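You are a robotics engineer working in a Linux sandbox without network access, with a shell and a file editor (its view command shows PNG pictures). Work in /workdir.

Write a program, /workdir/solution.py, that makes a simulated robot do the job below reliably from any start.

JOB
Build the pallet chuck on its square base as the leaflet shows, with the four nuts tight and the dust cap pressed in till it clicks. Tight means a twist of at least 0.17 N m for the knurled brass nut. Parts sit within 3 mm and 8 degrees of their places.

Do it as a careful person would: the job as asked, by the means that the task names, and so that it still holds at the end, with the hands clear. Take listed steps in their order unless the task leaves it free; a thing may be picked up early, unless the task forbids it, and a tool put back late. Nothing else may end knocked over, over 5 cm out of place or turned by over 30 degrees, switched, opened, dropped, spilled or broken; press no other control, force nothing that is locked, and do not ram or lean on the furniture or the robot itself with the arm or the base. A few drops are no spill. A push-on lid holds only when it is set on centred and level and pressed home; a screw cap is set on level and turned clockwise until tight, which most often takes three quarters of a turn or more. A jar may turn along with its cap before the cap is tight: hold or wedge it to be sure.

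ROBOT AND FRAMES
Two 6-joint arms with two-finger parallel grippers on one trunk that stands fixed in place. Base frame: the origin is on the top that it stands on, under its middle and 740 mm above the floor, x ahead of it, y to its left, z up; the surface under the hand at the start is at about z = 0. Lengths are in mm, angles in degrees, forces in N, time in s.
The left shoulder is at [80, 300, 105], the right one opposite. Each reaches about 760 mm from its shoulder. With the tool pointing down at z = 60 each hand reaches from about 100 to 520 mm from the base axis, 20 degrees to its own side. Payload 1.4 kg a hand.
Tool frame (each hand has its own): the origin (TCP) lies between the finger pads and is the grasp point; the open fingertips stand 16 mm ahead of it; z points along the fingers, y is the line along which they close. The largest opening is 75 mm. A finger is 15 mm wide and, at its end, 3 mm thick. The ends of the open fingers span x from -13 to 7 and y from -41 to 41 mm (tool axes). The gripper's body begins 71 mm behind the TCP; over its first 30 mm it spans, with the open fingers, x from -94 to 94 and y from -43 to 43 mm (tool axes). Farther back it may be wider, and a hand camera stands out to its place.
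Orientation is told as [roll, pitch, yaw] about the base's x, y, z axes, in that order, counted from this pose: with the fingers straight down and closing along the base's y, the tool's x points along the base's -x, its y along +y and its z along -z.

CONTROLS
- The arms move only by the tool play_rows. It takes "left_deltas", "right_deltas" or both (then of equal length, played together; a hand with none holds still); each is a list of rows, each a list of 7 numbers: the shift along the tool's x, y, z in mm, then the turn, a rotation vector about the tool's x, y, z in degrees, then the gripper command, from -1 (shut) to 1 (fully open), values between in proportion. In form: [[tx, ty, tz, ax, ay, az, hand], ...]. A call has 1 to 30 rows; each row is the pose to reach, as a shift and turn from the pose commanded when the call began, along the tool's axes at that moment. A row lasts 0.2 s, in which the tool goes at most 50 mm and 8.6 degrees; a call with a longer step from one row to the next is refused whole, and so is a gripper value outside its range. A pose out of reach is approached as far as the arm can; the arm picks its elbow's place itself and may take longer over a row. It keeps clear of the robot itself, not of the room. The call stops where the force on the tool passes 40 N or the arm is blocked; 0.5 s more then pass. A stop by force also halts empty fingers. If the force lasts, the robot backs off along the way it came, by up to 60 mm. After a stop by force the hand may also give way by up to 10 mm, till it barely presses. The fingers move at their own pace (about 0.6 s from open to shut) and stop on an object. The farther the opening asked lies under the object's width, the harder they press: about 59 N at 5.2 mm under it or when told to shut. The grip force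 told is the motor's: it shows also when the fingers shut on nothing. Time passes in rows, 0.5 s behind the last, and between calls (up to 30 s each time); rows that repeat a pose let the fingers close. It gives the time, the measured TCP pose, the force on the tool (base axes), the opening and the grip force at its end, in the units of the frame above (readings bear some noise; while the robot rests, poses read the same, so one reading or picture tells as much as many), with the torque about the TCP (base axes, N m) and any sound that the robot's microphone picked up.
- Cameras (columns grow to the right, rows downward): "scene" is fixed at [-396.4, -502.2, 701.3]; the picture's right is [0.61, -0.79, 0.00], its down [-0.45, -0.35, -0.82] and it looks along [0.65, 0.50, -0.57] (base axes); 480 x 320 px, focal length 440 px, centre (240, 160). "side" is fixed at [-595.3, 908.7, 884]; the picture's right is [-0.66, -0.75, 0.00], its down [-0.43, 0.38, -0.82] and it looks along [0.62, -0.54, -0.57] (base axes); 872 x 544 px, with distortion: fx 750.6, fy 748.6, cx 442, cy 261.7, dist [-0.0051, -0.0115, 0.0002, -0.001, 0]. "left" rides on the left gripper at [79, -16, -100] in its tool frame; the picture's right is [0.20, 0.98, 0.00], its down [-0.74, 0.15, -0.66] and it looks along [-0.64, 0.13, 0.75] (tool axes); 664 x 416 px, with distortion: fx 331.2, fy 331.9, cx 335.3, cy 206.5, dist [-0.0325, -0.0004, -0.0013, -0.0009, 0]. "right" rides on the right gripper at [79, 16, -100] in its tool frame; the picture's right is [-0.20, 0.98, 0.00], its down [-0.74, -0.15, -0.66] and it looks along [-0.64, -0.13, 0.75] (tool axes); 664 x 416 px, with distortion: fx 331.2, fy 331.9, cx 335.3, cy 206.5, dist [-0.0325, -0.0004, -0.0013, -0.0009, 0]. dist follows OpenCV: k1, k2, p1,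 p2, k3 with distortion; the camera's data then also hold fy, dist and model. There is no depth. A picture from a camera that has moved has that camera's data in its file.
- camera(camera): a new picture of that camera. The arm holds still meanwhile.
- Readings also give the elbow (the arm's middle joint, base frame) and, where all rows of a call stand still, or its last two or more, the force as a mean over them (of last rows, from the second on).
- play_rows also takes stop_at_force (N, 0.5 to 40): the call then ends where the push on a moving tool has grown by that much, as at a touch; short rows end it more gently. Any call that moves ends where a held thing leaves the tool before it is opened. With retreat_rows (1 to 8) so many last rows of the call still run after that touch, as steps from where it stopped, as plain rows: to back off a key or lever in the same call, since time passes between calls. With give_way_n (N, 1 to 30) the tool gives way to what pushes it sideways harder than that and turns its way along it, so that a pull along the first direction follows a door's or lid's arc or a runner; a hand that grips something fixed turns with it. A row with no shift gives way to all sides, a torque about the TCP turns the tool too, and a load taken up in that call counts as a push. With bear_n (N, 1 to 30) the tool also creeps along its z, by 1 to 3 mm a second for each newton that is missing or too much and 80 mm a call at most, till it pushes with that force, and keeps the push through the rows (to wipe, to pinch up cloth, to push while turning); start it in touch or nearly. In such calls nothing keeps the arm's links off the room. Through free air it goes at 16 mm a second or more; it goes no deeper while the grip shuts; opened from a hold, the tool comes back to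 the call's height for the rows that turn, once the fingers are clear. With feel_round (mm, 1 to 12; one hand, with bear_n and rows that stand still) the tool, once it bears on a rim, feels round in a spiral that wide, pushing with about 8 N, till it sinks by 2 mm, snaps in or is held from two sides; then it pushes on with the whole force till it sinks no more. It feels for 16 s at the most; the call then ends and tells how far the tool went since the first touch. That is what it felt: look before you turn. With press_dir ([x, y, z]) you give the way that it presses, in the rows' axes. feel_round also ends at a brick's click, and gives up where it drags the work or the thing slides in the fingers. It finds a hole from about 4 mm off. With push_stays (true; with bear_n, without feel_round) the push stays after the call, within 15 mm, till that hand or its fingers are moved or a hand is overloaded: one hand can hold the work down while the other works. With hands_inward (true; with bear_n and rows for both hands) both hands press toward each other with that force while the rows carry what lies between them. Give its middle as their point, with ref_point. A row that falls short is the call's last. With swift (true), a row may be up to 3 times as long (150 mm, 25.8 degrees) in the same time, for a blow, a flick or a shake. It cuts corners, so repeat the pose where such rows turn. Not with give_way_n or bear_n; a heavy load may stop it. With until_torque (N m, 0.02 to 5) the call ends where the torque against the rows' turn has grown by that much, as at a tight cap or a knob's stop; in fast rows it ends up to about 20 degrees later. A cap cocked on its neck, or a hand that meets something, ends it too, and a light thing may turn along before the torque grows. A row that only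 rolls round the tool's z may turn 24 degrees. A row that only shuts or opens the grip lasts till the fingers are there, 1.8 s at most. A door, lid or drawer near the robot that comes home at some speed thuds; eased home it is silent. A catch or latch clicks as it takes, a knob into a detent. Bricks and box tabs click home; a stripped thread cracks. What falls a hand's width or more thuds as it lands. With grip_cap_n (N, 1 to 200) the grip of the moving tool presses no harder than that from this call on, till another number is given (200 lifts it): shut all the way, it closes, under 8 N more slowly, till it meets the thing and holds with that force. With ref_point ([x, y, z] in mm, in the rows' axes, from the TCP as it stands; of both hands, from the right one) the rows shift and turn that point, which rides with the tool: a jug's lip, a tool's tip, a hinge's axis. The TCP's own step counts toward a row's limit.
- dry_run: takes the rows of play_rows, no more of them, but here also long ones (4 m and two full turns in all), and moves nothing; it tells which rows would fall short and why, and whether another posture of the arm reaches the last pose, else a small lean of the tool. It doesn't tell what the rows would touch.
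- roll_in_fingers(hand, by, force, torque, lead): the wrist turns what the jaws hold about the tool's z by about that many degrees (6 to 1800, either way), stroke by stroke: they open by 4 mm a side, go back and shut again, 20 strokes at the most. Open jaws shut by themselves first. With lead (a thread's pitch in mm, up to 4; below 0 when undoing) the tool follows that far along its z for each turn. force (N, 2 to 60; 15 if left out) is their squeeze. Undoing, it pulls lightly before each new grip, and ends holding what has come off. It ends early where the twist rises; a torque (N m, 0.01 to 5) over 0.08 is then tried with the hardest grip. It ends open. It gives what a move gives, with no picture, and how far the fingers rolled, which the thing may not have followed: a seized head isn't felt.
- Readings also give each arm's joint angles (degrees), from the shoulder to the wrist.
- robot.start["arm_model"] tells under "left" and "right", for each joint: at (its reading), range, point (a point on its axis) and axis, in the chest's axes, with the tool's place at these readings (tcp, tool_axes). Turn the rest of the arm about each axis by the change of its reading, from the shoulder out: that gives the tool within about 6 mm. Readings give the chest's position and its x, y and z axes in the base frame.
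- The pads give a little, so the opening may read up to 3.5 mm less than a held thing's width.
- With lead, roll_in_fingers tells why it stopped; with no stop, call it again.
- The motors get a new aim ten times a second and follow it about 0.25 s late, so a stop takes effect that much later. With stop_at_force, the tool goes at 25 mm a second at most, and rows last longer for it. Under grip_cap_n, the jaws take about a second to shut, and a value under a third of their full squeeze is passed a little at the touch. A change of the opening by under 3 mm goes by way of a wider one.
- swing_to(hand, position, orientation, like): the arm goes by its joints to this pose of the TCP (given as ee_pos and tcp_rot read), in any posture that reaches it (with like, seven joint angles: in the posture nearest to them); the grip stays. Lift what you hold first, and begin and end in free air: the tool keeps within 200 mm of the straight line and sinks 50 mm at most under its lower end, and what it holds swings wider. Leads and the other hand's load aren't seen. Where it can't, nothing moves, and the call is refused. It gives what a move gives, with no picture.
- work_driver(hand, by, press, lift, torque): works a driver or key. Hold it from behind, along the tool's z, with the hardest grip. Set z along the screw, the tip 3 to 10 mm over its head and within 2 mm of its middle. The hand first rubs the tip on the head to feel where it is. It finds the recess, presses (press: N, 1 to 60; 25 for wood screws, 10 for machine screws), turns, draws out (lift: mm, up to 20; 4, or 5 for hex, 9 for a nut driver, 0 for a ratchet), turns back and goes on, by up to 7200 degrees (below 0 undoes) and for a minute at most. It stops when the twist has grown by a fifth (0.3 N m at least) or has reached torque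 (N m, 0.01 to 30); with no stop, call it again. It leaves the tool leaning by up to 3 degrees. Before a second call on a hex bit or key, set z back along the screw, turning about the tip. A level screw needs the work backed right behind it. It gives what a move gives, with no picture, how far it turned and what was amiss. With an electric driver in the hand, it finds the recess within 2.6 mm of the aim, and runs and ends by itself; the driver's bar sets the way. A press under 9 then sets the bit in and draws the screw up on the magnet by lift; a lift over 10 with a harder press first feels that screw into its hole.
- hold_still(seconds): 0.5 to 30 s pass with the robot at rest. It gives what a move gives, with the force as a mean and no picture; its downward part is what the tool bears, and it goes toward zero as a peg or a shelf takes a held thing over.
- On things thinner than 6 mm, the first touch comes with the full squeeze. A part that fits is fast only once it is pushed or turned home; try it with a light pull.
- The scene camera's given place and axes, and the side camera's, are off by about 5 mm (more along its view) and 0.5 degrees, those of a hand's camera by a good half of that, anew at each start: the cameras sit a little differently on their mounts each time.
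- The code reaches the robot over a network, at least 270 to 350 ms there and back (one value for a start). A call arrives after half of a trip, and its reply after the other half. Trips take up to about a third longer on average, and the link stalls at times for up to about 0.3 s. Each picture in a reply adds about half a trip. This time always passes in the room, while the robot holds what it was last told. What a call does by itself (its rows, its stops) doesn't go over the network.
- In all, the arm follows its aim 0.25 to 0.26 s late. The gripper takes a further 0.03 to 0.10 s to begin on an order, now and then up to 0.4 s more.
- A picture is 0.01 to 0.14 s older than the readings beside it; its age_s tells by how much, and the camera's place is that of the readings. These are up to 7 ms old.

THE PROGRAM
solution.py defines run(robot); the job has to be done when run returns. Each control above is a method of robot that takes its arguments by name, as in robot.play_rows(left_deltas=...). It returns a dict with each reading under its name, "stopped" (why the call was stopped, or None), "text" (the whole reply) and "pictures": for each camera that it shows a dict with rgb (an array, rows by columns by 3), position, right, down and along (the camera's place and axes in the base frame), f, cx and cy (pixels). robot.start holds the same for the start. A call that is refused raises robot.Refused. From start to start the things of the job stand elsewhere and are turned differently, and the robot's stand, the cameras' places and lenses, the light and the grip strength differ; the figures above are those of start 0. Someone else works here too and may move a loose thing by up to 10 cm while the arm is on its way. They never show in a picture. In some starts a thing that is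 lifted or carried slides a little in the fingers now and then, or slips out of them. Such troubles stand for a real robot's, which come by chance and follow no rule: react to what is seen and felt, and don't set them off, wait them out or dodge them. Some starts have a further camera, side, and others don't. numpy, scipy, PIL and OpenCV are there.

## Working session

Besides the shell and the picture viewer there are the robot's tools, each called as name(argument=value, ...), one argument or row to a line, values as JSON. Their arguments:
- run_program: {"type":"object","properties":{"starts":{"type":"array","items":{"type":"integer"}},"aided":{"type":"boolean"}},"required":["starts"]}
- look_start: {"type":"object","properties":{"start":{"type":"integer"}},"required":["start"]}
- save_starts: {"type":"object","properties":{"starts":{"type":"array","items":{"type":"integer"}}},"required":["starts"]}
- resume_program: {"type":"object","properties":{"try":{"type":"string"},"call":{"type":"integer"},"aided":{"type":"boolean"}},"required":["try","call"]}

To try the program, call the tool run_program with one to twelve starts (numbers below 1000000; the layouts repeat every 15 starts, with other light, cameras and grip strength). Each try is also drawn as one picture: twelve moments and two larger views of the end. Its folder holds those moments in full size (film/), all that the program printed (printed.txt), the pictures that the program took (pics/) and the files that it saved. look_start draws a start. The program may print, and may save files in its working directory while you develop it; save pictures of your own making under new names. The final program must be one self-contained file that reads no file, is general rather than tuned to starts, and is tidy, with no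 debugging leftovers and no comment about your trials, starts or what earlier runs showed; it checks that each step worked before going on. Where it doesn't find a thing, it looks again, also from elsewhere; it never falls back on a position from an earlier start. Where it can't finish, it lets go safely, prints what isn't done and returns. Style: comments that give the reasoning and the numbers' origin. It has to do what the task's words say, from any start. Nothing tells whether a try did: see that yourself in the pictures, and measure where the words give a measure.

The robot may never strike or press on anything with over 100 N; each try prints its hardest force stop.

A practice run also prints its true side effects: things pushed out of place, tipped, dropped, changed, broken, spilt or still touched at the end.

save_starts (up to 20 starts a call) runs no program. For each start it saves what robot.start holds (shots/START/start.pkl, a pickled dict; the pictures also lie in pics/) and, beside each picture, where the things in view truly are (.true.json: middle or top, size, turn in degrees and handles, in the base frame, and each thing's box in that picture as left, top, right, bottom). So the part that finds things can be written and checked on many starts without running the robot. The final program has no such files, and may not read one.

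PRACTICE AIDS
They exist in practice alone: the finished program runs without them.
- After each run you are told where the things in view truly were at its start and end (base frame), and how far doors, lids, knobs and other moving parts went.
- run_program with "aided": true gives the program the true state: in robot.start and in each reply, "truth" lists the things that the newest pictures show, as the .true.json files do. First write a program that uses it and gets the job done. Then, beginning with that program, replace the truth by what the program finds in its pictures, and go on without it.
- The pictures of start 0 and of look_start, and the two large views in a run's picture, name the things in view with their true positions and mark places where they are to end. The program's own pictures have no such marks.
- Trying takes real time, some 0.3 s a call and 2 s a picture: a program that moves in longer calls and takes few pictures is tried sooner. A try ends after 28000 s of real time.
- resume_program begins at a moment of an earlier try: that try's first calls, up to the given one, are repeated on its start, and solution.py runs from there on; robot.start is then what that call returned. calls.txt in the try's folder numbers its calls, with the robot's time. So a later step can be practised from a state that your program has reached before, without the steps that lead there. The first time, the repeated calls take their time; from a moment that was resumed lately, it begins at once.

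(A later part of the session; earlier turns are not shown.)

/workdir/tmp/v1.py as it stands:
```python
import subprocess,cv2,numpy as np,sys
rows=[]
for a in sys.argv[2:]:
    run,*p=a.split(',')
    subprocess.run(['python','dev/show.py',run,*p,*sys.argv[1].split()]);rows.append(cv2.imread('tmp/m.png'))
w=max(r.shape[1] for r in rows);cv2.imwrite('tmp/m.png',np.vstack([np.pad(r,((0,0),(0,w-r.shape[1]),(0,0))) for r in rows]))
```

```bash
cd /workdir && export OMP_NUM_THREADS=1 OPENBLAS_NUM_THREADS=1 && cat > tmp/dn.py <<'E'
import glob,collections,numpy as np,sys,re
D=collections.defaultdict(list)
for f in [f for r in sys.argv[1:] for f in sorted(glob.glob(f'runs/{r}_*/log.txt'))]:
    kind=None;last=None
    for l in open(f,errors='ignore'):
        w=l.split()
        if len(w)<3: continue
        if w[1]=='PLAN': kind=w[2]
        if w[1] in('down','rub'): last=float(w[2])
        if w[1]=='done':
            v=[float(x) for x in re.findall(r'\[(.*)\]',l)[0].split()]
            D[kind].append((v[2],float(w[2]),float(w[3]),last,np.hypot(v[3],v[4]),f.split('start')[1].split('/')[0]+':'+w[0]))
for k,v in D.items():
    v=sorted(v);print(k,len(v),'z',np.percentile([x[0] for x in v],[0,5,25,50,75,95,100]).round(1),'score',np.percentile([x[1] for x in v],[0,5,25,50,75,100]).round(2),'shown',min(x[2] for x in v),'tilt',max(x[4] for x in v).round(1))
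    print('   hi',[(x[0],x[1],x[3],x[5]) for x in v[-5:]]);print('   lo',[(x[0],x[1],x[3],x[5]) for x in v[:3]]);print('   weak',[(x[0],x[1],x[3],x[5]) for x in sorted(v,key=lambda x:x[1])[:5]])
E
python tmp/dn.py 023 025; cat dev/show.py; python tmp/v1.py "s=3 c=640 n=3" 025_start94,0344*done 025_start101,0331*done
```

```text
seal 26 z [-1.7 -0.9 -0.8 -0.6 -0.5  1.9  4.7] score [0.32 0.64 0.9  0.91 0.92 0.93] shown 0.6 tilt 5.5
   hi [(-0.5, 0.93, 31.22, '83:82'), (-0.5, 0.93, 31.66, '75:84'), (-0.4, 0.87, 32.38, '88:74'), (2.7, 0.32, 31.44, '97:83'), (4.7, 0.9, 32.15, '101:83')]
   lo [(-1.7, 0.57, 31.98, '90:76'), (-0.9, 0.9, 32.18, '93:76'), (-0.9, 0.9, 31.02, '82:81')]
   weak [(2.7, 0.32, 31.44, '97:83'), (-1.7, 0.57, 31.98, '90:76'), (-0.4, 0.87, 32.38, '88:74'), (-0.5, 0.88, 32.96, '89:82'), (-0.7, 0.89, 31.28, '99:78')]
spring 142 z [-1.4 -0.6 -0.3 -0.1  0.1  0.5  0.8] score [0.6  0.68 0.73 0.76 0.8  0.87] shown 0.41 tilt 1.6
   hi [(0.6, 0.78, 22.17, '98:128'), (0.6, 0.84, 21.79, '96:238'), (0.7, 0.81, 21.95, '76:183'), (0.7, 0.87, 21.99, '79:325'), (0.8, 0.79, 21.22, '98:187')]
   lo [(-1.4, 0.8, 21.71, '87:226'), (-1.1, 0.79, 21.54, '96:155'), (-0.9, 0.8, 20.9, '87:202')]
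   weak [(0.5, 0.6, 22.39, '89:256'), (0.4, 0.61, 22.38, '78:195'), (0.3, 0.63, 20.73, '99:254'), (-0.5, 0.65, 21.76, '95:248'), (-0.3, 0.66, 22.19, '93:130')]
barrel 22 z [-0.5 -0.4 -0.3 -0.3 -0.2 -0.1 -0.1] score [0.84 0.84 0.86 0.88 0.89 0.91] shown 0.7 tilt 0.9
   hi [(-0.2, 0.88, 25.8, '101:304'), (-0.2, 0.88, 26.19, '87:249'), (-0.2, 0.91, 26.52, '100:258'), (-0.1, 0.87, 26.41, '99:275'), (-0.1, 0.89, 25.97, '76:276')]
   lo [(-0.5, 0.89, 25.84, '89:286'), (-0.4, 0.86, 25.91, '93:268'), (-0.4, 0.89, 25.95, '83:371')]
   weak [(-0.3, 0.84, 26.5, '96:319'), (-0.2, 0.84, 26.2, '91:393'), (-0.2, 0.85, 26.31, '80:301'), (-0.4, 0.86, 25.91, '93:268'), (-0.3, 0.86, 26.0, '98:288')]
piston 22 z [-1.8 -1.   0.2  0.4  0.7  3.6  3.7] score [0.6  0.6  0.62 0.66 0.69 0.76] shown 0.8 tilt 1.9
   hi [(0.9, 0.73, 48.24, '76:306'), (1.3, 0.76, 47.98, '79:383'), (1.4, 0.61, 47.76, '82:309'), (3.7, 0.6, 47.95, '94:344'), (3.7, 0.62, 47.37, '101:331')]
   lo [(-1.8, 0.7, 46.07, '78:309'), (-1.0, 0.73, 49.45, '88:291'), (-0.1, 0.64, 48.05, '90:275')]
   weak [(0.3, 0.6, 47.62, '93:293'), (3.7, 0.6, 47.95, '94:344'), (0.2, 0.61, 47.89, '83:394'), (1.4, 0.61, 47.76, '82:309'), (0.6, 0.62, 47.76, '87:278')]
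ball 20 z [-0.6 -0.6 -0.   0.2  0.5  0.6  0.7] score [0.62 0.64 0.68 0.69 0.71 0.8 ] shown 0.92 tilt 2.0
   hi [(0.6, 0.64, 57.25, '96:380'), (0.6, 0.69, 56.67, '76:334'), (0.6, 0.7, 57.39, '79:411'), (0.6, 0.73, 57.32, '82:339'), (0.7, 0.73, 57.29, '75:350')]
   lo [(-0.6, 0.8, 56.61, '78:338'), (-0.6, 0.8, 57.28, '93:319'), (-0.5, 0.67, 56.93, '80:357')]
   weak [(-0.0, 0.62, 56.34, '100:310'), (0.6, 0.64, 57.25, '96:380'), (0.4, 0.65, 56.77, '98:338'), (0.2, 0.66, 57.58, '88:323'), (-0.5, 0.67, 56.93, '80:357')]
cover 20 z [-0.2 -0.1 -0.1  0.   0.   0.1  0.1] score [0.74 0.74 0.75 0.76 0.78 0.81] shown 0.68 tilt 0.2
   hi [(-0.0, 0.76, 60.22, '75:471'), (0.0, 0.78, 60.68, '77:386'), (-0.0, 0.81, 60.69, '82:553'), (0.1, 0.75, 60.9, '99:383'), (0.1, 0.81, 61.33, '76:559')]
   lo [(-0.2, 0.76, 60.16, '87:336'), (-0.1, 0.75, 60.06, '93:349'), (-0.1, 0.75, 61.48, '88:360')]
   weak [(0.0, 0.74, 60.26, '89:377'), (0.0, 0.74, 60.25, '100:341'), (-0.0, 0.74, 60.54, '96:415'), (-0.1, 0.75, 60.06, '93:349'), (-0.1, 0.75, 61.48, '88:360')]
nut 80 z [-5.7 -0.4 -0.2  0.   0.4  0.8  1.3] score [0.59 0.66 0.69 0.72 0.74 0.94] shown 0.89 tilt 2.5
   hi [(0.8, 0.94, 77.74, '96:516'), (0.9, 0.69, 75.55, '87:435'), (0.9, 0.73, 75.86, '79:467'), (1.2, 0.62, 76.5, '100:432'), (1.3, 0.74, 76.31, '96:459')]
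   lo [(-5.7, 0.79, 74.8, '100:408'), (-1.1, 0.72, 75.6, '89:405'), (-0.6, 0.74, 74.81, '88:383')]
   weak [(0.5, 0.59, 76.21, '83:592'), (1.2, 0.62, 76.5, '100:432'), (0.7, 0.64, 75.25, '99:449'), (0.2, 0.65, 75.78, '97:593'), (-0.2, 0.66, 75.73, '100:657')]
key 79 z [-0.8 -0.   0.5  1.1  1.7  2.2  2.3] score [0.37 0.45 0.55 0.6  0.68 0.76] shown 0.6 tilt 2.6
   hi [(2.2, 0.58, 64.75, '93:730'), (2.2, 0.59, 65.73, '96:773'), (2.2, 0.62, 66.01, '83:940'), (2.2, 0.62, 64.66, '76:1010'), (2.3, 0.69, 64.09, '100:958')]
   lo [(-0.8, 0.37, 62.58, '77:879'), (-0.5, 0.71, 64.37, '90:988'), (-0.5, 0.75, 64.72, '75:915')]
   weak [(-0.8, 0.37, 62.58, '77:879'), (1.3, 0.37, 65.64, '96:902'), (1.4, 0.42, 64.71, '93:702'), (0.4, 0.43, 65.3, '79:1055'), (1.2, 0.45, 64.74, '98:904')]
dust 19 z [2.5 2.7 3.  3.2 3.3 3.7 3.8] score [0.73 0.73 0.74 0.76 0.77 0.81] shown 0.78 tilt 1.7
   hi [(3.3, 0.77, 81.01, '98:925'), (3.6, 0.75, 79.99, '89:1208'), (3.6, 0.77, 80.36, '100:1091'), (3.7, 0.74, 79.33, '87:902'), (3.8, 0.77, 80.9, '82:1258')]
   lo [(2.5, 0.77, 80.61, '90:1014'), (2.7, 0.76, 80.81, '96:939'), (2.9, 0.74, 82.28, '75:942')]
   weak [(3.2, 0.73, 80.98, '79:1081'), (3.3, 0.73, 80.07, '97:1084'), (2.9, 0.74, 82.28, '75:942'), (3.3, 0.74, 80.5, '88:971'), (3.7, 0.74, 79.33, '87:902')]
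"""python dev/show.py RUN pattern... [s=scale c=crop n=cols raw=1]"""
exec(open('/workdir/dev/lib.py').read())
if os.path.exists("/workdir/tmp/m.png"): os.remove("/workdir/tmp/m.png")
a=dict(x.split('=') for x in sys.argv[2:] if '=' in x);pats=[x for x in sys.argv[2:] if '=' not in x]
fs=[f for p in pats for f in sorted(glob.glob(f'/workdir/runs/{sys.argv[1]}/tr/{p}*.pkl'))]
ims=[];L=[]
for f in fs:
    v,items,m=loadtr(f);sc=float(a.get('s',2));c=int(a.get('c',0))
    im=cv2.resize(v.rgb,None,fx=sc,fy=sc,interpolation=cv2.INTER_CUBIC);cen=np.array([332,208])*sc
    for k,(sh,T) in enumerate(items):
        rows=v.edges(sh,T,[it for j,it in enumerate(items) if j!=k])[0]
        if not len(rows): continue
        uv=(v.project(apply(T,rows[:,:3]))+.5)*sc-.5
        if k==0: cen=(uv.max(0)+uv.min(0))/2
        if 'raw' not in a:
            for u in uv: cv2.circle(im,(int(round(u[0])),int(round(u[1]))),1 if sc>2 else 0,[(0,255,0),(255,0,255),(0,255,255)][k%3],-1)
    if 'tip' in a: cen=v.project(apply(m['tool'],[0,0,15]))*sc
    if c:
        x=int(np.clip(cen[0]-c//2,0,im.shape[1]-c));y=int(np.clip(cen[1]-c//2,0,im.shape[0]-c));im=im[y:y+c,x:x+c]
    ims.append(im[::-1,::-1]);L.append(f.split('/')[-3].split('start')[1]+':'+os.path.basename(f)[:-4])
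mont(ims,int(a.get('n',4)),labels=L);print(len(ims))
1
1
```

View /workdir/tmp/m.png

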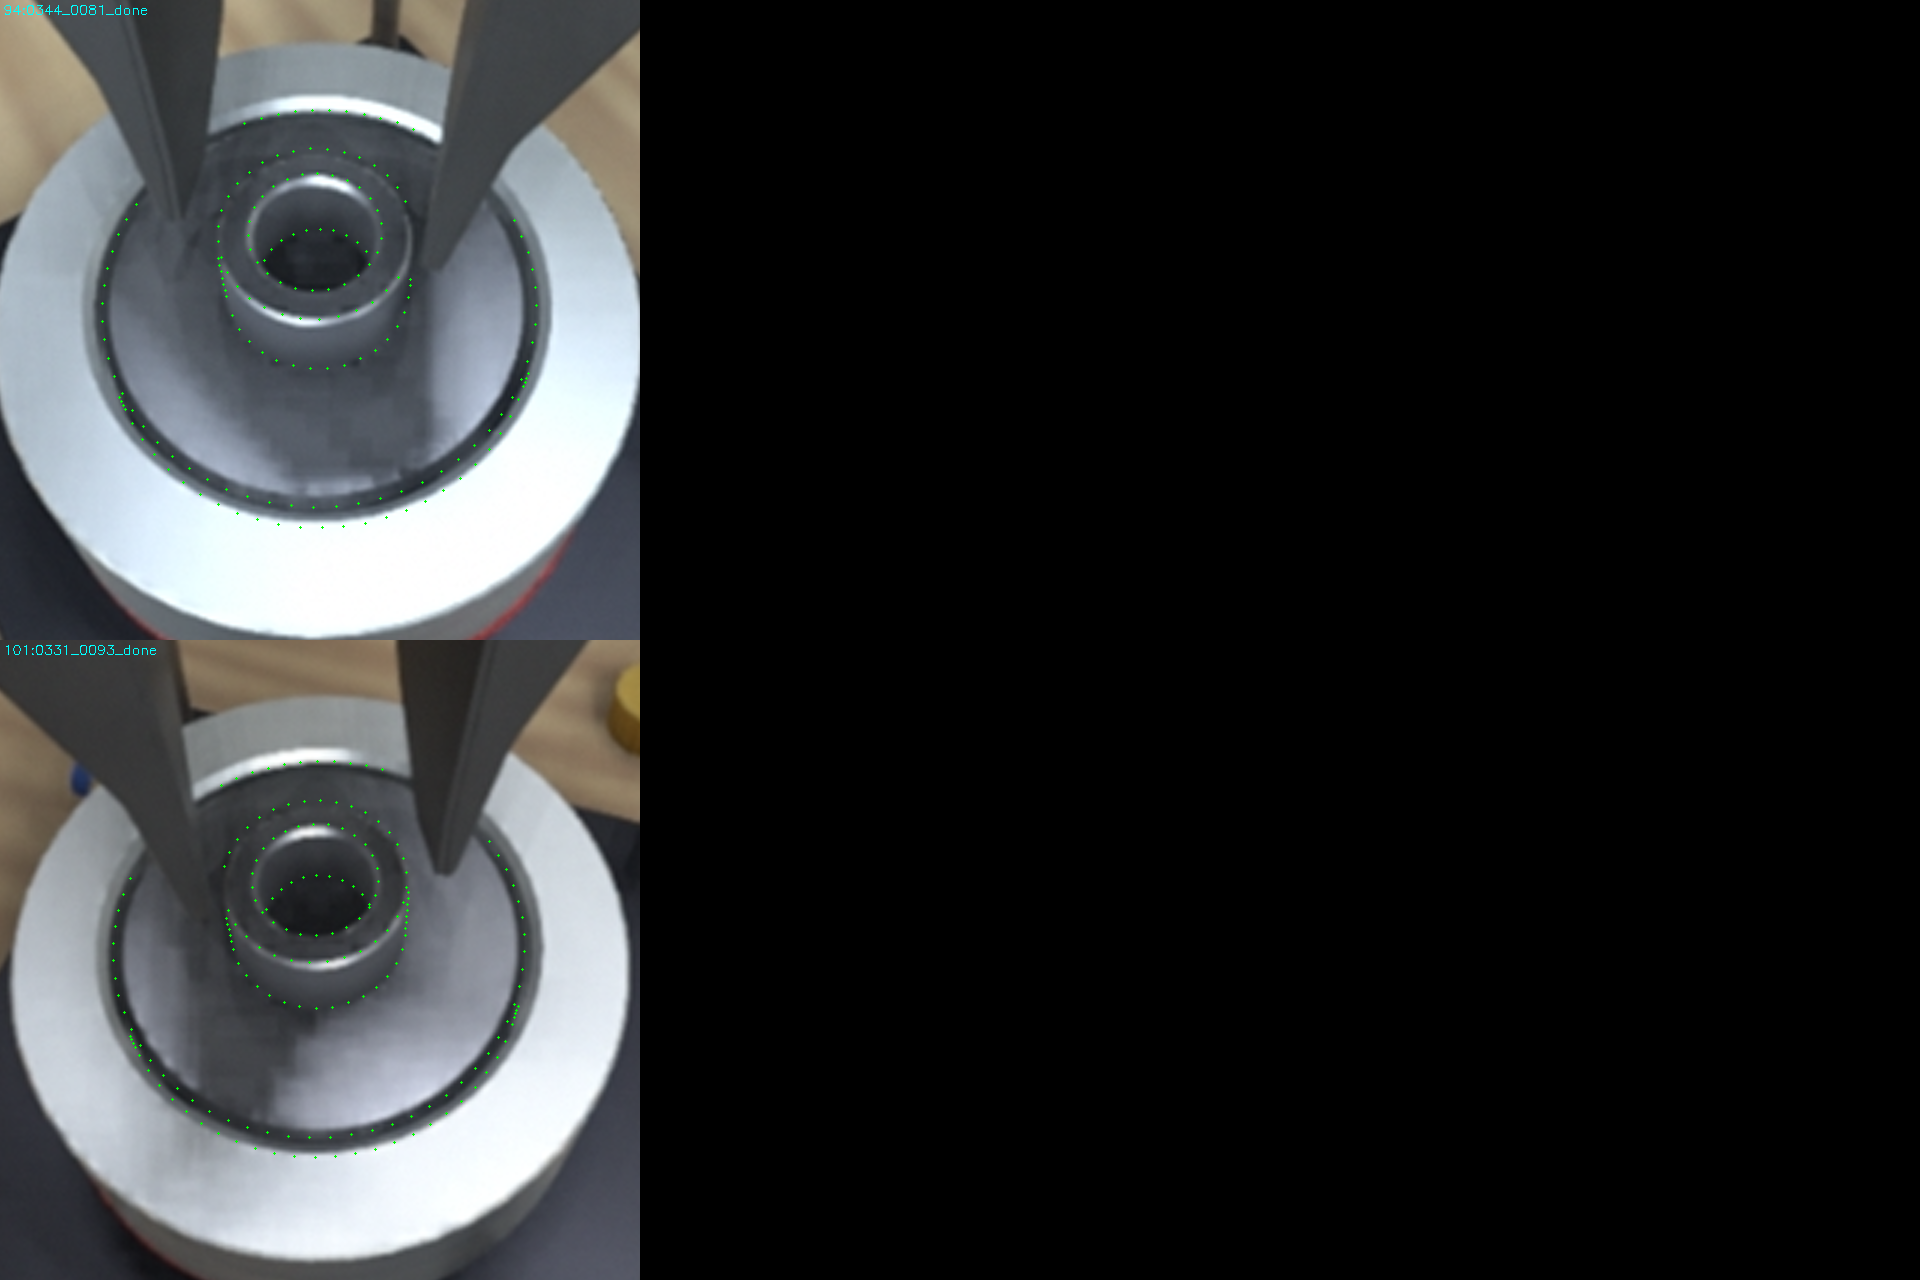

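```bash
cd /workdir && for d in runs/025*; do echo "== $d"; grep -h -E "TROUBLE|FOUND|RIGHT|DROPPED|SKIP" $d/log.txt | grep -v -E "TEST DROP|does not get to the piston" | cut -c1-120 | head -16; done
```

```text
== runs/025_start100
369 DROPPED nut at row 8 of 11 [319.7 94.4 114.1]
381 FOUND nut [252. -1. -0.3] 0.89
590 TROUBLE the nut has slid down its stud, so it is upside down [-31.2 6.8 8.7 -18. -0.5 112.8]
591 RIGHT 4.13 left 43.00 98.90 21.97 [212.8 197.2 12.5]
611 RIGHT 3.17 left 43.00 9.25 21.97 [215.8 213.9 1.7]
969 DROPPED key block at row 5 of 16 [356.4 -49.1 178.7]
987 FOUND key block [ 258.3 -183.3 -0.5] 0.28
== runs/025_start101
83 TROUBLE the seal does not show in its place [ 13.3 14.3 10. -28.9 -1. -29.9]
90 FOUND seal [ 373.8 -173.6 27.4] 6.85
331 TROUBLE the piston does not show in its place [ 23.7 21.4 -5.3 -19.1 0.1 4.9]
338 FOUND piston [ 370.7 -175.8 63. ] 177.75
338 RIGHT 84.21 right 43.00 99.48 66.89 [ 235.3 -172.4 33.9]
350 RIGHT 89.46 right 43.00 99.48 66.89 [ 245.2 -173.7 33.9]
362 RIGHT 94.39 right 43.00 99.48 66.89 [ 245.3 -173.6 33.9]
374 RIGHT 98.70 right 43.00 99.48 66.89 [ 245.3 -173.4 33.9]
386 RIGHT 101.37 right 20.00 177.64 66.89 [ 185.7 -203. 25.2]
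398 TROUBLE the fingers missed the piston [ 23.3 0.9 24.5 -51.8 1.4 4.8]
407 FOUND piston [ 373.3 -175.1 61. ] 176.65
407 RIGHT 85.43 right 43.00 96.09 66.89 [ 236.7 -172. 33.6]
419 RIGHT 98.32 right 43.00 96.09 66.89 [ 244.6 -172. 33.6]
431 RIGHT 103.02 left 43.00 96.55 66.89 [399.5 152.7 33.6]
== runs/025_start90
== runs/025_start91
171 DROPPED spring at row 11 of 18 [365.3 58.5 133.8]
183 FOUND spring [478.5 114.6 7.6] 91.39
232 RIGHT 23.09 left 43.00 10.09 12.00 [476.3 210.3 1.1]
241 DROPPED spring at row 9 of 24 [450.4 170.4 70.8]
253 FOUND spring [438.6 151.8 5.8] 89.34
253 RIGHT 17.24 left 20.00 89.54 12.00 [315.3 295. 6. ]
274 RIGHT 0.90 left 36.00 8.87 12.00 [331.7 315. 0.9]
283 DROPPED spring at row 15 of 18 [325.9 315.7 63.9]
295 FOUND spring [260.7 313.5 4.6] 89.12
295 RIGHT 15.70 left 0.00 89.23 12.00 [175. 295.4 6. ]
316 RIGHT 0.48 left 36.00 9.04 12.00 [251.1 315.2 0.9]
840 TROUBLE the left arm stopped: stopped in row 9 (left hand): the held thing left the tool; the commanded pose is now 
== runs/025_start92
64 DROPPED seal at row 3 of 14 [356.1 203.2 116.6]
82 FOUND seal [347.2 397.4 12.4] 0.59
291 DROPPED barrel at row 7 of 11 [332.2 116.4 136.1]
458 SKIP the right arm has no clear way [-35.4 26.8 -29.1 -3.2 -0.1 -56.9]
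458 SKIP the right arm has no clear way [-29.8 29.2 -33.5 -4.3 -0.7 -2.4]
458 SKIP the right arm has no clear way [-16.9 19.1 -17.3 -7.2 0.3 -95.4]
494 TROUBLE a barrel is nowhere to be seen [-42.2 19.7 -16.4 -6.9 -1.8 64.3]
== runs/025_start93
238 TROUBLE the barrel is not where it was [ -2.5 31.1 -12.9 -30.7 -2. -6.6]
245 FOUND barrel [531.1 363.5 -0.7] 0.62
405 DROPPED nut at row 13 of 15 [217.2 -2.1 118. ]
418 FOUND nut [214.7 4. 76.4] 3.30
800 DROPPED dust cap at row 6 of 15 [369.7 -90.3 132.9]
812 FOUND dust cap [ 499.1 -188.3 -0.3] 1.38
== runs/025_start94
344 TROUBLE the piston does not show in its place [-35.4 32.4 -20.4 -9.9 -3.4 79.5]
351 FOUND piston [350.4 25.2 60.3] 174.41
351 RIGHT 82.55 right 43.00 96.99 66.78 [ 199.4 -144.4 33.7]
364 RIGHT 87.10 left 43.00 96.95 66.78 [367.2 277.1 33.7]
377 RIGHT 109.31 right 20.00 174.21 66.78 [ 208.6 -151.1 25.9]
390 RIGHT 87.27 left 43.00 96.95 66.78 [382.4 275.9 33.7]
404 RIGHT 91.86 right 43.00 96.99 66.78 [ 196.6 -153. 33.7]
417 RIGHT 85.59 right 36.00 97.01 66.78 [ 205.1 -159.5 33.7]
429 RIGHT 84.76 left 43.00 96.95 66.78 [370.3 275.5 33.7]
442 RIGHT 93.27 left 43.00 96.95 66.78 [382.4 279.5 33.7]
== runs/025_start95
84 DROPPED spring at row 11 of 16 [310.2 158.1 75. ]
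111 DROPPED spring at row 10 of 12 [303.7 156.2 70.2]
135 FOUND spring [341.5 347.8 27.5] 90.75
304 RIGHT 0.97 left 43.00 9.78 12.00 [287.3 418.9 1. ]
306 TROUBLE the spring is not where it was [ 11.7 -21.4 53.2 -73.3 -7.2 -13.2]
462 SKIP the right arm has no clear way [-58.5 8.1 -4.7 -5.1 1. -56.6]
501 TROUBLE a spring is nowhere to be seen [-30.5 -8.9 15.6 -5.1 0. 54.1]
== runs/025_start96
168 DROPPED spring at row 7 of 10 [260.3 75.6 79.7]
180 FOUND spring [245.6 58.8 37.6] 90.49
180 RIGHT 13.72 right 43.00 9.22 12.00 [ 174.9 -115.6 1. ]
181 TROUBLE the right arm has no clear way [-52.9 -4.4 8.3 -5.6 -2.3 -4.1]
182 RIGHT 20.93 right 43.00 9.22 12.00 [ 174.9 -115.6 1. ]
182 TROUBLE the right arm has no clear way [-52.6 -8.9 6.1 -4.8 -2.5 -4.4]
183 RIGHT 20.99 left 43.00 9.35 12.00 [342.3 268.2 1. ]
902 TROUBLE the key block does not show in its place [-32.6 19.7 -5.1 -11.1 -0.4 39.7]
909 FOUND key block [305.4 104.9 64. ] 0.69
== runs/025_start97
83 TROUBLE the seal does not show in its place [ 1. 23.6 -1.6 -23.5 -0. -15.3]
90 FOUND seal [ 411.4 -241.6 28.7] 8.84
273 DROPPED spring at row 15 of 18 [ 426.8 -227.5 83.6]
285 FOUND spring [ 421.1 -235.8 37.4] 90.75
285 RIGHT 22.19 right 20.00 90.71 25.16 [ 290.7 -202. 6.3]
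305 RIGHT 1.24 right 36.00 8.76 12.00 [ 316.5 -317.6 0.9]
366 DROPPED barrel at row 2 of 13 [ 427.2 -152.8 134.5]
378 FOUND barrel [427.8 -38.8 -1. ] 0.24
962 TROUBLE the right arm stopped: stopped in row 10 (right hand): the held thing left the tool; the commanded pose is n
974 FOUND key block [ 226.2 -453. -0.5] 1.28
== runs/025_start98
247 DROPPED barrel at row 5 of 13 [349.7 97.9 138.5]
259 FOUND barrel [411.3 199. -0.3] 0.56
382 DROPPED nut at row 6 of 11 [321.5 111.4 115.8]
394 FOUND nut [256.1 122. -0.3] 1.22
482 DROPPED nut at row 7 of 12 [420.9 2.9 126.2]
494 FOUND nut [363.6 45.3 84.9] 0.79
== runs/025_start99
1097 DROPPED key block at row 20 of 22 [ 390.5 -163.8 112.9]
1121 FOUND key block [ 350.8 -469.1 11.4] 88.64
1146 RIGHT 9.70 right 43.00 7.94 12.24 [ 285.4 -380.2 0.8]
1149 TROUBLE the key block is not where it was [-12.8 7.8 26.2 -43.4 -41.1 -74.4]
1194 SKIP the right arm does not reach that far None
1194 SKIP the right arm does not reach that far None
1194 SKIP the right arm does not reach that far None
1194 SKIP the right arm does not reach that far None
1194 SKIP the right arm does not reach that far None
1194 SKIP the right arm does not reach that far None
1194 SKIP the right arm does not reach that far None
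1194 SKIP the right arm does not reach that far None
1194 SKIP the right arm does not reach that far None
1319 SKIP the left arm does not reach that far None
1328 TROUBLE a key block is nowhere to be seen [ 24.6 -1. 8.3 -5.2 1.7 -59.9]
```

```bash
cd /workdir && export OMP_NUM_THREADS=1 OPENBLAS_NUM_THREADS=1 && for s in 97 101 90 93; do echo "== $s"; awk '/PLAN seal/{c++} /PLAN spring/{exit} c>=1' runs/025_start$s/log.txt | grep -v -E "spot|hunt" | cut -c1-130 | head -24; done; python tmp/v1.py "s=1.5 c=600 n=1" 025_start97,0083*done 025_start101,0083*done 025_start90,0076*done; python -c "
import cv2,numpy as np
m=cv2.imread('tmp/m.png');cv2.imwrite('tmp/m.png',np.hstack(np.split(m,3)))"
```

```text
== 97
54 PLAN seal 7.46 7.46 True right [169.1 77.5] 0.00 14.30
57 pick 0.80 0.88 [ 1.4 -0.2 -0.1 0.1 0.1 0. ]
59 pick 0.80 0.85 [-0.3 0. -0.3 0.1 0. 0. ]
63 grip [-0.4 0.6 -0.3 -0.3 0.3 -0.1] lag[-1.5 -1.3 2.1] F[-1. 1. 1.] w14.4
65 held 0.73 0.82 0.72 [ 0.6 -0.2 0.2 0.7 -1.2 0.3]
67 held 0.70 0.81 0.70 [-0.1 -0.2 -0. -0.2 0.5 0.3]
67 base 0.79 0.50 [-0.1 1.2 0.5 0.1 0.1 0.2]
73 held 0.80 0.81 0.80 [ 0. -0.2 -0. -0.1 0.1 -0.2]
73 base 0.85 0.59 [-0. -0.9 -0.3 0. -0. -0. ]
77 above 34.07 [ 0. -0.4] lag[ 1. -0.5 -2.1] F[ 1. 1. -1.] w14.4
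78 down 33.65 [ 0.4 -0. ] lag[1.1 0.3 1. ] F[ 0. -0. -1.] w14.4
79 rub 31.44 [ 1.7 -0.8] lag[ 2.4 -1.8 0.4] F[ 2. -0. 1.] w14.4
83 base 0.65 0.73 [-0. 0.2 0.2 0. 0.1 -0.1]
83 done 0.32 0.69 [-0.3 0.2 2.7 3. -1.6 0. ]
83 TROUBLE the seal does not show in its place [ 1. 23.6 -1.6 -23.5 -0. -15.3]
90 FOUND seal [ 411.4 -241.6 28.7] 8.84
90 PLAN seal 15.37 15.37 True right [ 411.4 -241.6] 0.00 14.30
92 pick 0.91 0.82 [ 0.3 0. 0.3 0. -0. 0. ]
95 pick 0.89 0.80 [ 0. 0.3 0. -0. -0.1 0. ]
98 grip [-0.4 1.1 1.1 0. 0. 0. ] lag[ 1.5 -0.3 -1.1] F[ 1. -0. -0.] w14.4
100 held 0.84 0.72 0.82 [ 0. 0.1 0.1 1.2 0.6 -0.3]
102 held 0.77 0.70 0.77 [-0. -0.1 -0.1 0. -0.4 -0. ]
102 base 0.80 0.51 [ 0.1 -0.6 -0. -0.2 -0.1 0.1]
106 held 0.84 0.70 0.84 [-0. 0. 0. 0. 0.1 -0.3]
== 101
54 PLAN seal 10.38 10.38 True right [264.5 214.3] 0.00 14.30
57 pick 0.82 0.85 [ 1.6 2.5 2.2 0.1 -0.5 0. ]
59 pick 0.81 0.85 [ 0.3 0.2 -0.2 0.2 -0.5 0. ]
64 grip [ 1. 1.9 -0.6 -0.4 0.2 0. ] lag[-4.2 1.2 6.8] F[-2. -3. 0.] w14.0
66 held 0.73 0.80 0.71 [ 1.3 -0.2 -0.2 0.2 -0.8 0.1]
68 held 0.71 0.81 0.71 [ 0. -0.2 -0.1 -0.1 0.3 -0. ]
68 base 0.78 0.45 [-1.1 -0.4 0.3 -0. 0.2 -0. ]
72 held 0.79 0.80 0.79 [-0. -0.1 -0. 0. 0. 0.1]
72 base 0.78 0.57 [-1. 0.5 -0.5 0.1 -0.1 0.1]
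78 above 34.27 [0. 0.2] lag[-1.1 0.4 -0.4] F[-5. -1. -2.] w14.0
79 down 32.15 [1.3 0.8] lag[0.4 0.5 1.3] F[1. 0. 1.] w14.0
83 base 0.68 0.76 [ 0.1 -0.2 0.3 0. 0.1 0.1]
83 done 0.90 0.70 [ 0.5 -0.1 4.7 -1.6 5.3 -1. ]
83 TROUBLE the seal does not show in its place [ 13.3 14.3 10. -28.9 -1. -29.9]
90 FOUND seal [ 373.8 -173.6 27.4] 6.85
90 PLAN seal 22.78 22.78 True right [ 373.8 -173.6] 8.00 14.30
92 pick 0.91 0.75 [-2.2 0.4 -0.4 0. -0.1 -0. ]
94 pick 0.90 0.72 [-0.2 -0.8 0.2 0. -0.1 -0. ]
97 grip [-0.1 0.4 -0.5 -0. -0.1 -0.1] lag[0.5 0.5 3.4] F[-6. -2. 1.] w13.2
99 held 0.78 0.74 0.65 [ 1.4 0.2 0.6 1.4 3.1 -0.3]
101 held 0.74 0.75 0.74 [0. 0.1 0.2 0.3 0.2 0.2]
101 base 0.75 0.64 [ 1.1 -0.2 0.2 -0.1 -0. -0.1]
105 held 0.81 0.75 0.81 [-0. 0.1 0.1 0.1 0.2 0. ]
105 base 0.82 0.57 [-1.1 0. -0.2 -0.1 0. 0. ]
== 90
54 PLAN seal 6.87 6.87 True left [182.2 436.6] 0.00 14.30
56 pick 0.80 0.88 [ 0.7 -0.2 -0.2 -0.1 0.2 -0. ]
58 pick 0.78 0.86 [-0.3 0.3 0.1 -0. 0.1 0. ]
61 grip [ 0.5 -0.3 0.1 -0. 0.2 -0.1] lag[ 0.4 -1.1 0.3] F[-0. 0. 2.] w14.0
63 held 0.73 0.80 0.73 [ 0.1 0.2 0.1 -0.3 -0.8 0.4]
65 held 0.81 0.80 0.81 [0. 0.2 0. 0.1 0.3 0. ]
65 base 0.77 0.56 [ 0.6 -0.4 0.4 0. -0.2 0.2]
69 held 0.85 0.80 0.85 [0. 0.1 0. 0.2 0.1 0.1]
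69 base 0.83 0.55 [-0.2 0.7 0.1 0. 0.1 -0.1]
71 above 33.93 [-0.3 0. ] lag[ 0.3 -0.3 1.1] F[0. 0. 1.] w13.9
72 down 31.98 [-0.9 0. ] lag[-0.3 0.5 2.4] F[ 1. -1. 2.] w13.9
76 base 0.78 0.70 [ 0.6 0.1 0.3 0.1 -0.2 -0. ]
76 done 0.57 0.64 [-0.2 -0.3 -1.7 -0.7 0.7 -0. ]
76 CHECKPOINT real 485 sim 171 cpu 63 MB 193
== 93
54 PLAN seal 7.10 7.10 True left [236.8 280.1] 0.00 14.30
56 pick 0.84 0.88 [ 0. 0.6 0.1 0.1 -0. 0. ]
58 pick 0.82 0.86 [ 0.4 0.2 0.3 0.2 -0.1 0. ]
61 grip [ 0.6 -0.5 -0.7 0.2 0.2 -0.2] lag[ 1.4 -1.5 2.9] F[2. 2. 4.] w14.4
63 held 0.79 0.80 0.79 [ 0.3 0.3 0.1 -0.2 -1.1 -0.4]
65 held 0.82 0.80 0.82 [ 0. 0.1 -0. 0.1 0.3 -0.1]
65 base 0.79 0.57 [-0. -0.4 0.6 0.2 -0.1 0. ]
69 held 0.83 0.80 0.83 [ 0. 0.1 0. 0.2 0.3 -0. ]
69 base 0.85 0.55 [ 0.4 1. -0.1 -0. -0.1 0. ]
71 above 33.55 [0.1 0.1] lag[-0.7 1. -3.3] F[-0. 2. -1.] w14.4
72 down 32.18 [0.7 0.1] lag[-0.2 0.8 -1.4] F[-0. 0. 0.] w14.4
76 base 0.86 0.74 [-0.3 -0.3 -0.2 0. 0.1 0. ]
76 done 0.90 0.64 [-0.1 -0.3 -0.9 0.4 -0.2 -0. ]
76 CHECKPOINT real 492 sim 172 cpu 66 MB 196
1
1
1
```

View /workdir/tmp/m.png

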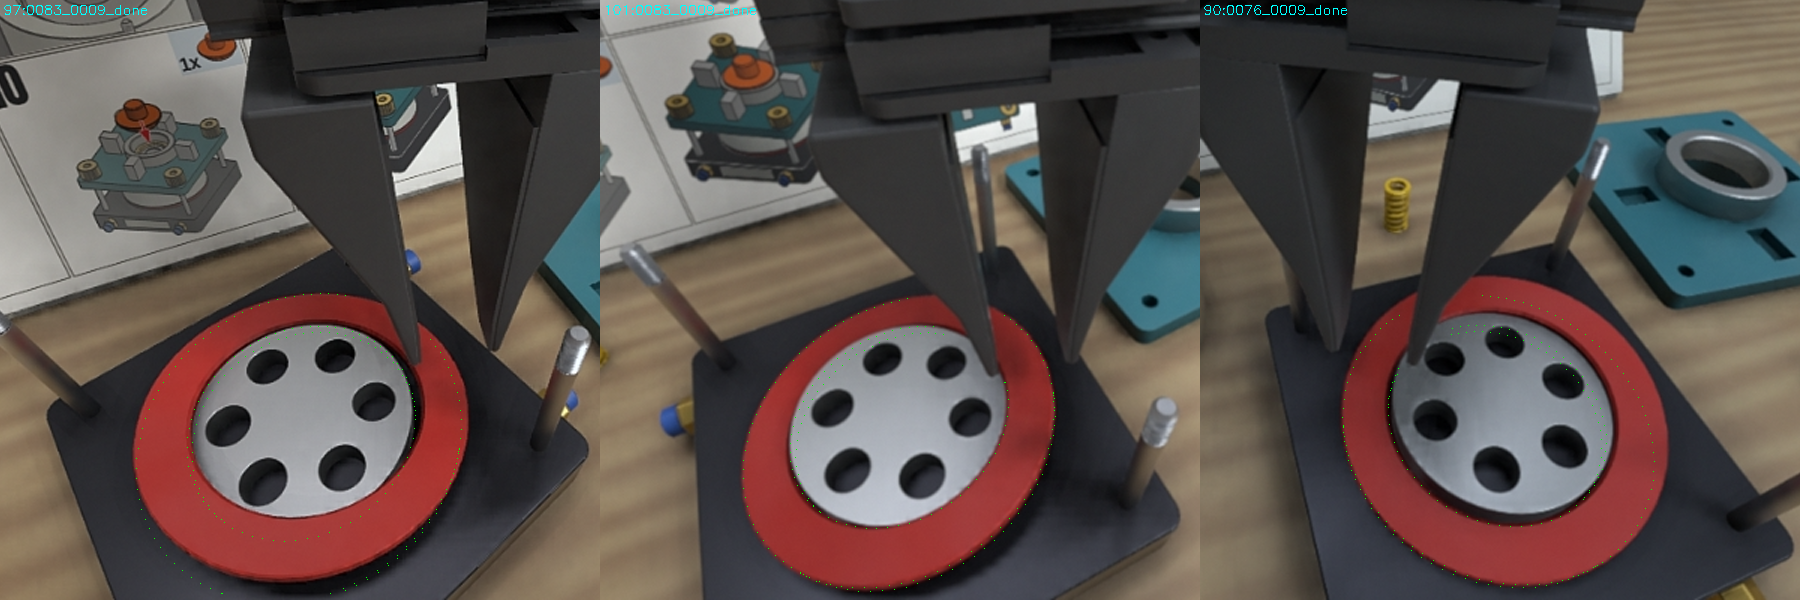

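```bash
cd /workdir && export OMP_NUM_THREADS=1 OPENBLAS_NUM_THREADS=1 && awk '$1>=76 && $1<=135' runs/025_start95/log.txt | grep -v -E "down|hunt|CHECK" | cut -c1-110; grep -E "PLAN|done" runs/025_start95/log.txt | cut -c1-100; awk '$1>=306' runs/025_start95/log.txt | grep spot | awk '{s=$0; gsub(/\[[^]]*\]/,"",s); split(s,a," "); if (a[3]>.42) print}' | cut -c1-110; echo; awk '$1>=1085' runs/025_start99/log.txt | grep -E "spot|PLAN|done|pick"| awk '{s=$0; gsub(/\[[^]]*\]/,"",s); split(s,a," "); if (a[2]!="spot" || a[4]>.2) print}' | cut -c1-110; python tmp/v1.py "s=1 n=3" 025_start95,011*hunt,012*hunt 025_start99,110*hunt
```

```text
77 pick 0.75 1.00 [-0.6 -0.2 0.1 0. -0. 0. ]
79 pick 0.69 1.00 [ 0.3 0.1 -0.1 0. -0. -0. ]
81 grip [ 0.1 -0.2 0.1 -0.3 0.2 -0.3] lag[0.6 0.4 0.2] F[ 2. -0. 2.] w11.2
83 held 0.35 0.64 0.35 [-0.1 0.1 -0.1 -0.1 0. -0. ]
84   !! play_rows ["left joints allow a turn about the tool's z of: [120.0, -120.0]", 'heard: thud']
84 DROPPED spring at row 11 of 16 [310.2 158.1 75. ]
84 TROUBLE the left arm stopped: TEST DROP [-30.1 15.4 8.8 -22.6 0.6 -1.4]
96   spot [340.2 137.5 34.4] 0.01 -0.29 [350.5 125.5 44.3] 89.93
96   spot [328.3 156. 34.5] 0.00 -1.00 [320.8 148.5 18. ] 90.00
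96   spot [306.3 155. 34.6] 0.00 -1.00 [298.8 147.5 18.1] 90.00
96   spot [296.3 135.4 34.5] 0.00 -1.00 [288.8 127.9 18. ] 90.00
96   spot [308.2 116.9 34.4] 0.00 -0.20 [300.7 109.4 41.9] 90.00
96   spot [330.2 118. 34.3] 0.00 -0.20 [337.7 110.5 41.8] 90.00
96   spot [298.5 207.7 30. ] 0.67 -0.33 [300.1 206.2 11.7] 0.95
96   spot [427.5 129.7 6. ] 0.50 -0.50 [409.6 129.9 20.4] 90.08
96   spot [409.5 132.7 30. ] 0.50 -0.50 [409.6 129.9 20.3] 89.74
96   spot [256.5 6.7 30. ] 0.36 0.16 [254.9 -12. 19. ] 95.40
96   spot [157.5 147.7 14. ] 0.28 0.08 [153.4 145.8 22.4] 91.43
96   spot [169.5 159.7 30. ] 0.29 -0.01 [162.8 153. 33.6] 91.54
96   spot [382.5 129.7 46. ] 0.40 0.20 [391.9 129.2 34.5] 0.65
96   spot [406.5 129.7 6. ] 0.47 -0.53 [414. 130. 15.2] 89.95
102   spot [256.4 406.5 30. ] 0.63 -0.37 [260.4 414.9 13.7] 0.85
102   spot [298.4 208.5 30. ] 0.69 -0.31 [300.5 206. 12.8] 3.28
102   spot [175.4 424.5 30. ] 0.22 -0.78 [166.9 416.8 19. ] 89.48
102   spot [259.4 424.5 6. ] 0.63 -0.37 [260.4 414.9 13.6] 0.83
102   spot [163.4 439.5 22. ] 0.12 -0.88 [171.3 430. 11.8] 88.75
102   spot [175.4 445.5 6. ] 0.15 -0.85 [168.2 433.3 11.9] 89.64
102   spot [151.4 412.5 22. ] 0.19 -0.11 [160. 417.6 32.5] 91.46
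102   spot [280.4 217.5 38. ] 0.28 -0.02 [290.3 214.6 30. ] 9.29
102 PLAN spring 1.39 1.39 True left [261.1 415.6] 0.00 12
104 pick 0.76 1.00 [-0.8 0.3 0. 0. -0. 0. ]
106 pick 0.68 1.00 [-0. -0. 0.2 0. -0. 0. ]
108 grip [-0.1 0.8 2. 0. 0.2 0.2] lag[-0.6 0.6 -0. ] F[ 0. 1. -0.] w11.2
110 held 0.28 0.61 0.28 [ 0.1 0.1 -0. -0. -0.2 -0. ]
111 DROPPED spring at row 10 of 12 [303.7 156.2 70.2]
111 TROUBLE the left arm stopped: TEST DROP [-23.6 10.7 15.7 -24.7 0.2 51.8]
123   spot [340.2 137.5 34.4] 0.15 -0.05 [333.1 138.1 38. ] 92.59
123   spot [328.3 156. 34.5] 0.06 -0.94 [323. 153. 21.9] 89.65
123   spot [306.3 155. 34.6] 0.36 0.16 [311.7 150.3 36.4] 90.44
123   spot [296.3 135.4 34.5] 0.26 -0.74 [298.9 137.2 32.2] 90.26
123   spot [308.2 116.9 34.4] 0.25 -0.75 [308.3 130.5 34. ] 89.54
123   spot [330.2 118. 34.3] 0.00 -1.00 [331.7 124. 20.8] 90.00
123   spot [428.5 134.2 14. ] 0.60 -0.40 [417.1 130.8 12.4] 0.74
123   spot [317.5 146.2 38. ] 0.41 -0.59 [312.2 150.2 35. ] 94.31
123   spot [299.5 206.2 30. ] 0.70 -0.30 [299.8 205.8 11.2] 2.86
123   spot [410.5 131.2 30. ] 0.51 0.31 [407.3 130.3 22.7] 90.71
123   spot [254.5 5.2 30. ] 0.38 0.18 [254.2 -12.3 19.4] 95.80
123   spot [155.5 152.2 14. ] 0.36 -0.64 [150.9 144.2 16.6] 92.00
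123   spot [170.5 158.2 30. ] 0.31 0.01 [164.3 154.4 34.5] 91.87
123   spot [299.5 155.2 46. ] 0.45 0.25 [310.7 149.2 37.9] 99.27
129   spot [153.8 153.6 22. ] 0.07 -0.23 [145.8 152.8 30.6] 89.98
129   spot [303.8 156.6 38. ] 0.42 0.22 [311. 149.5 36.9] 93.17
129   spot [297.8 207.6 30. ] 0.68 -0.32 [300.2 206.4 12.3] 1.52
129   spot [318.8 141.6 38. ] 0.36 0.16 [310.5 149.5 38.8] 83.84
129   spot [408.8 135.6 14. ] 0.63 -0.37 [416.7 131. 13.5] 0.19
129   spot [132.8 219.6 6. ] 0.25 -0.75 [136.3 218.3 4.6] 0.70
129   spot [354.8 342.6 30. ] 0.50 0.20 [353.3 341.5 31.1] 0.18
129   spot [375.8 354.6 6. ] 0.34 -0.66 [374.5 351. 6.1] 90.54
135   spot [170.2 428. 38. ] 0.24 -0.76 [171.5 420.8 20.3] 91.27
135   spot [158.2 437. 22. ] 0.18 -0.82 [164.4 433.4 15.9] 90.61
135   spot [344.2 347. 38. ] 0.57 0.37 [354. 347.7 27.3] 90.75
135   spot [359.2 350. 22. ] 0.53 -0.47 [360.3 347.7 21.1] 0.76
135   spot [164.2 407. 22. ] 0.17 -0.03 [168.3 415.2 22.5] 87.39
135   spot [380.2 347. 6. ] 0.38 -0.62 [371.9 347.5 10.2] 89.91
135   spot [182.2 422. 22. ] 0.09 -0.91 [174.8 426.8 13.8] 89.26
135   spot [164.2 449. 6. ] 0.15 -0.85 [161.4 442.1 7.8] 89.86
135 FOUND spring [341.5 347.8 27.5] 90.75
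135 PLAN spring 2.07 2.07 True left [369. 348.8] 0.00 12
54 PLAN seal 7.23 7.23 True left [379.8 487.5] 0.00 14.30
75 done 0.90 0.71 [ 0.6 -0.4 -0.9 0.4 -0.1 0. ]
75 PLAN spring 0.87 0.87 True left [190.7 334.6] 0.00 12
102 PLAN spring 1.39 1.39 True left [261.1 415.6] 0.00 12
135 PLAN spring 2.07 2.07 True left [369. 348.8] 0.00 12
224 done 0.66 0.65 [ 0. -0. -0.2 -0.3 -0.1 -0. ]
224 PLAN spring 1.54 1.54 True left [417.4 130.9] 0.00 12
248 done 0.65 0.74 [ 0. -0. -0.5 0.1 0.1 0. ]
248 PLAN spring 1.93 1.93 True left [487.4 405.5] 0.00 12
276 done 0.72 0.79 [ 0. -0. -0.6 0.4 0.8 0.1]
276 PLAN spring 4.13 4.13 True left [139.6 225.9] 12.00 12
304 done 0.72 0.65 [ 0.1 -0.2 -0.1 -0.4 -0.7 -0. ]
313   spot [297.5 212.7 30. ] 0.71 -0.29 [300.3 206.2 12.1] 3.26
313   spot [300.5 215.7 6. ] 0.71 -0.29 [300.3 206.2 12.1] 3.18
357   spot [298.3 207. 30. ] 0.68 -0.32 [300.4 206.2 11.6] 0.59
357   spot [325.3 144. 38. ] 0.57 -0.43 [328.2 154.3 33.9] 0.96
357   spot [301.3 144. 46. ] 0.54 -0.46 [306.7 153.3 33.6] 0.86
357   spot [313.3 108. 38. ] 0.67 -0.33 [307.5 115.3 34.3] 1.52
363   spot [400.3 597. 22. ] 0.43 0.13 [407.3 602.9 20.7] 91.00
363   spot [133.3 597. 22. ] 0.48 0.18 [126.4 605.9 16.2] 89.36
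378   spot [307.3 150. 54. ] 0.66 -0.34 [306.4 154.1 33.8] 1.92
378   spot [298.3 210. 30. ] 0.70 -0.30 [299.9 206.1 11.5] 2.54
378   spot [325.3 144. 38. ] 0.46 0.26 [316.3 143.3 37.8] 91.34
378   spot [304.3 120. 54. ] 0.65 -0.35 [307.5 115.6 33.7] 1.97
423   spot [298.3 207. 30. ] 0.66 -0.34 [300.4 206.4 11.4] 0.86
423   spot [316.3 156. 54. ] 0.43 -0.57 [321.7 151.9 41.2] 92.87
423   spot [325.3 144. 38. ] 0.56 -0.44 [328.1 154.1 33.6] 1.78
423   spot [301.3 144. 46. ] 0.55 -0.45 [295.9 134.3 34.1] 1.28
423   spot [313.3 108. 38. ] 0.63 -0.37 [307.3 115.6 34.2] 1.48
441   spot [301.3 216. 14. ] 0.73 -0.27 [300.1 206.4 11.2] 1.24
441   spot [307.3 150. 54. ] 0.52 -0.48 [306.3 153.8 33.5] 1.83
441   spot [319.3 144. 38. ] 0.44 0.24 [316.5 142.8 37.2] 91.36
441   spot [298.3 210. 38. ] 0.57 -0.43 [300. 206.3 16.3] 2.25
441   spot [328.3 159. 54. ] 0.65 -0.35 [328.2 154.4 33.6] 1.71
441   spot [304.3 120. 54. ] 0.65 -0.35 [307.6 115.6 33.7] 1.66
483   spot [298.3 207. 30. ] 0.68 -0.32 [300.3 206.1 11.6] 0.43
483   spot [304.3 156. 54. ] 0.56 -0.44 [306.4 153.5 34. ] 1.49
483   spot [325.3 144. 38. ] 0.57 -0.43 [327.9 154.1 33.9] 1.80
483   spot [313.3 108. 38. ] 0.64 -0.36 [307.2 115.6 34.3] 1.10
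483   spot [304.3 141. 38. ] 0.54 -0.46 [296. 133.7 33.6] 1.45
483   spot [304.3 120. 54. ] 0.64 -0.36 [307.2 115.6 34.3] 0.86
489   spot [229.3 597. 22. ] 0.44 -0.56 [216. 611.4 0.8] 87.34
501   spot [298.3 210. 30. ] 0.70 -0.30 [299.8 206.2 11.2] 2.15
501   spot [307.3 150. 54. ] 0.59 -0.41 [306.3 154.1 33.7] 1.49
501   spot [328.3 159. 54. ] 0.63 -0.37 [327.8 154.4 33.7] 2.22
501   spot [304.3 120. 54. ] 0.67 -0.33 [307.3 115.8 33.9] 1.47

1086 done 0.61 0.88 [ 0. 0.3 1.3 0.6 -0.8 0.3]
1086 PLAN key block 1.76 1.76 True right [ 89.1 -572.1] 8.00 12
1088 pick 0.54 1.00 [-1.8 -0.3 0.2 -0. 0. 1.7]
1090 pick 0.51 1.00 [ 0.4 0.7 -0. -0.1 0.1 -0.3]
1115   spot [ 271.8 -166.5 62. ] 0.52 0.22 [ 276.5 -163.8 40.1] 92.64
1121   spot [ 340. -456.8 22. ] 0.45 0.45 [ 350.8 -455.8 11.7] 88.64
1121 PLAN key block 2.48 2.48 True right [ 288.5 -435.2] 8.00 12
1123 pick 0.41 1.00 [ 0.1 0.1 0.3 -0. -0. -2. ]
1125 pick 0.38 1.00 [ 0.4 -0.7 -0. -0. -0. -1.5]
1146 done 0.66 0.77 [ 0. -0.2 2.1 0.4 -0.3 -0.5]
1149 pick 0.29 1.00 [ 0.4 -3.4 12.1 -0.2 0. 0.1]
1200   spot [ 386.5 -155.4 76.7] 0.41 0.21 [ 385.4 -156.3 81.5] 80.29
1200   spot [ 377.4 -155.3 86. ] 0.45 0.25 [ 383. -156.8 79.6] 90.46
1200   spot [ 308.4 -221.3 46. ] 0.41 0.21 [ 312.6 -218.7 53.6] 94.63
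1251   spot [ 98.4 288.7 62. ] 0.44 0.24 [ 93.8 283.4 43.5] 89.92
1251   spot [ 92.4 177.7 22. ] 0.27 0.27 [ 94.5 172.5 5.7] 90.12
1264   spot [ 386.5 -155.4 76.7] 0.41 0.21 [ 385.4 -156.2 81.3] 79.44
1264   spot [ 377.4 -155.3 86. ] 0.46 0.26 [ 383.3 -157.3 79.9] 89.47
1316   spot [ 506.4 -254.3 30. ] 0.44 0.24 [ 513.1 -258.4 21.9] 89.72
1328   spot [ 383.4 -221.3 38. ] 0.41 0.21 [ 376.2 -218.4 34.2] 91.58
1328   spot [ 377.4 -155.3 86. ] 0.45 0.25 [ 382.8 -156.5 79.7] 91.03
6
3
```

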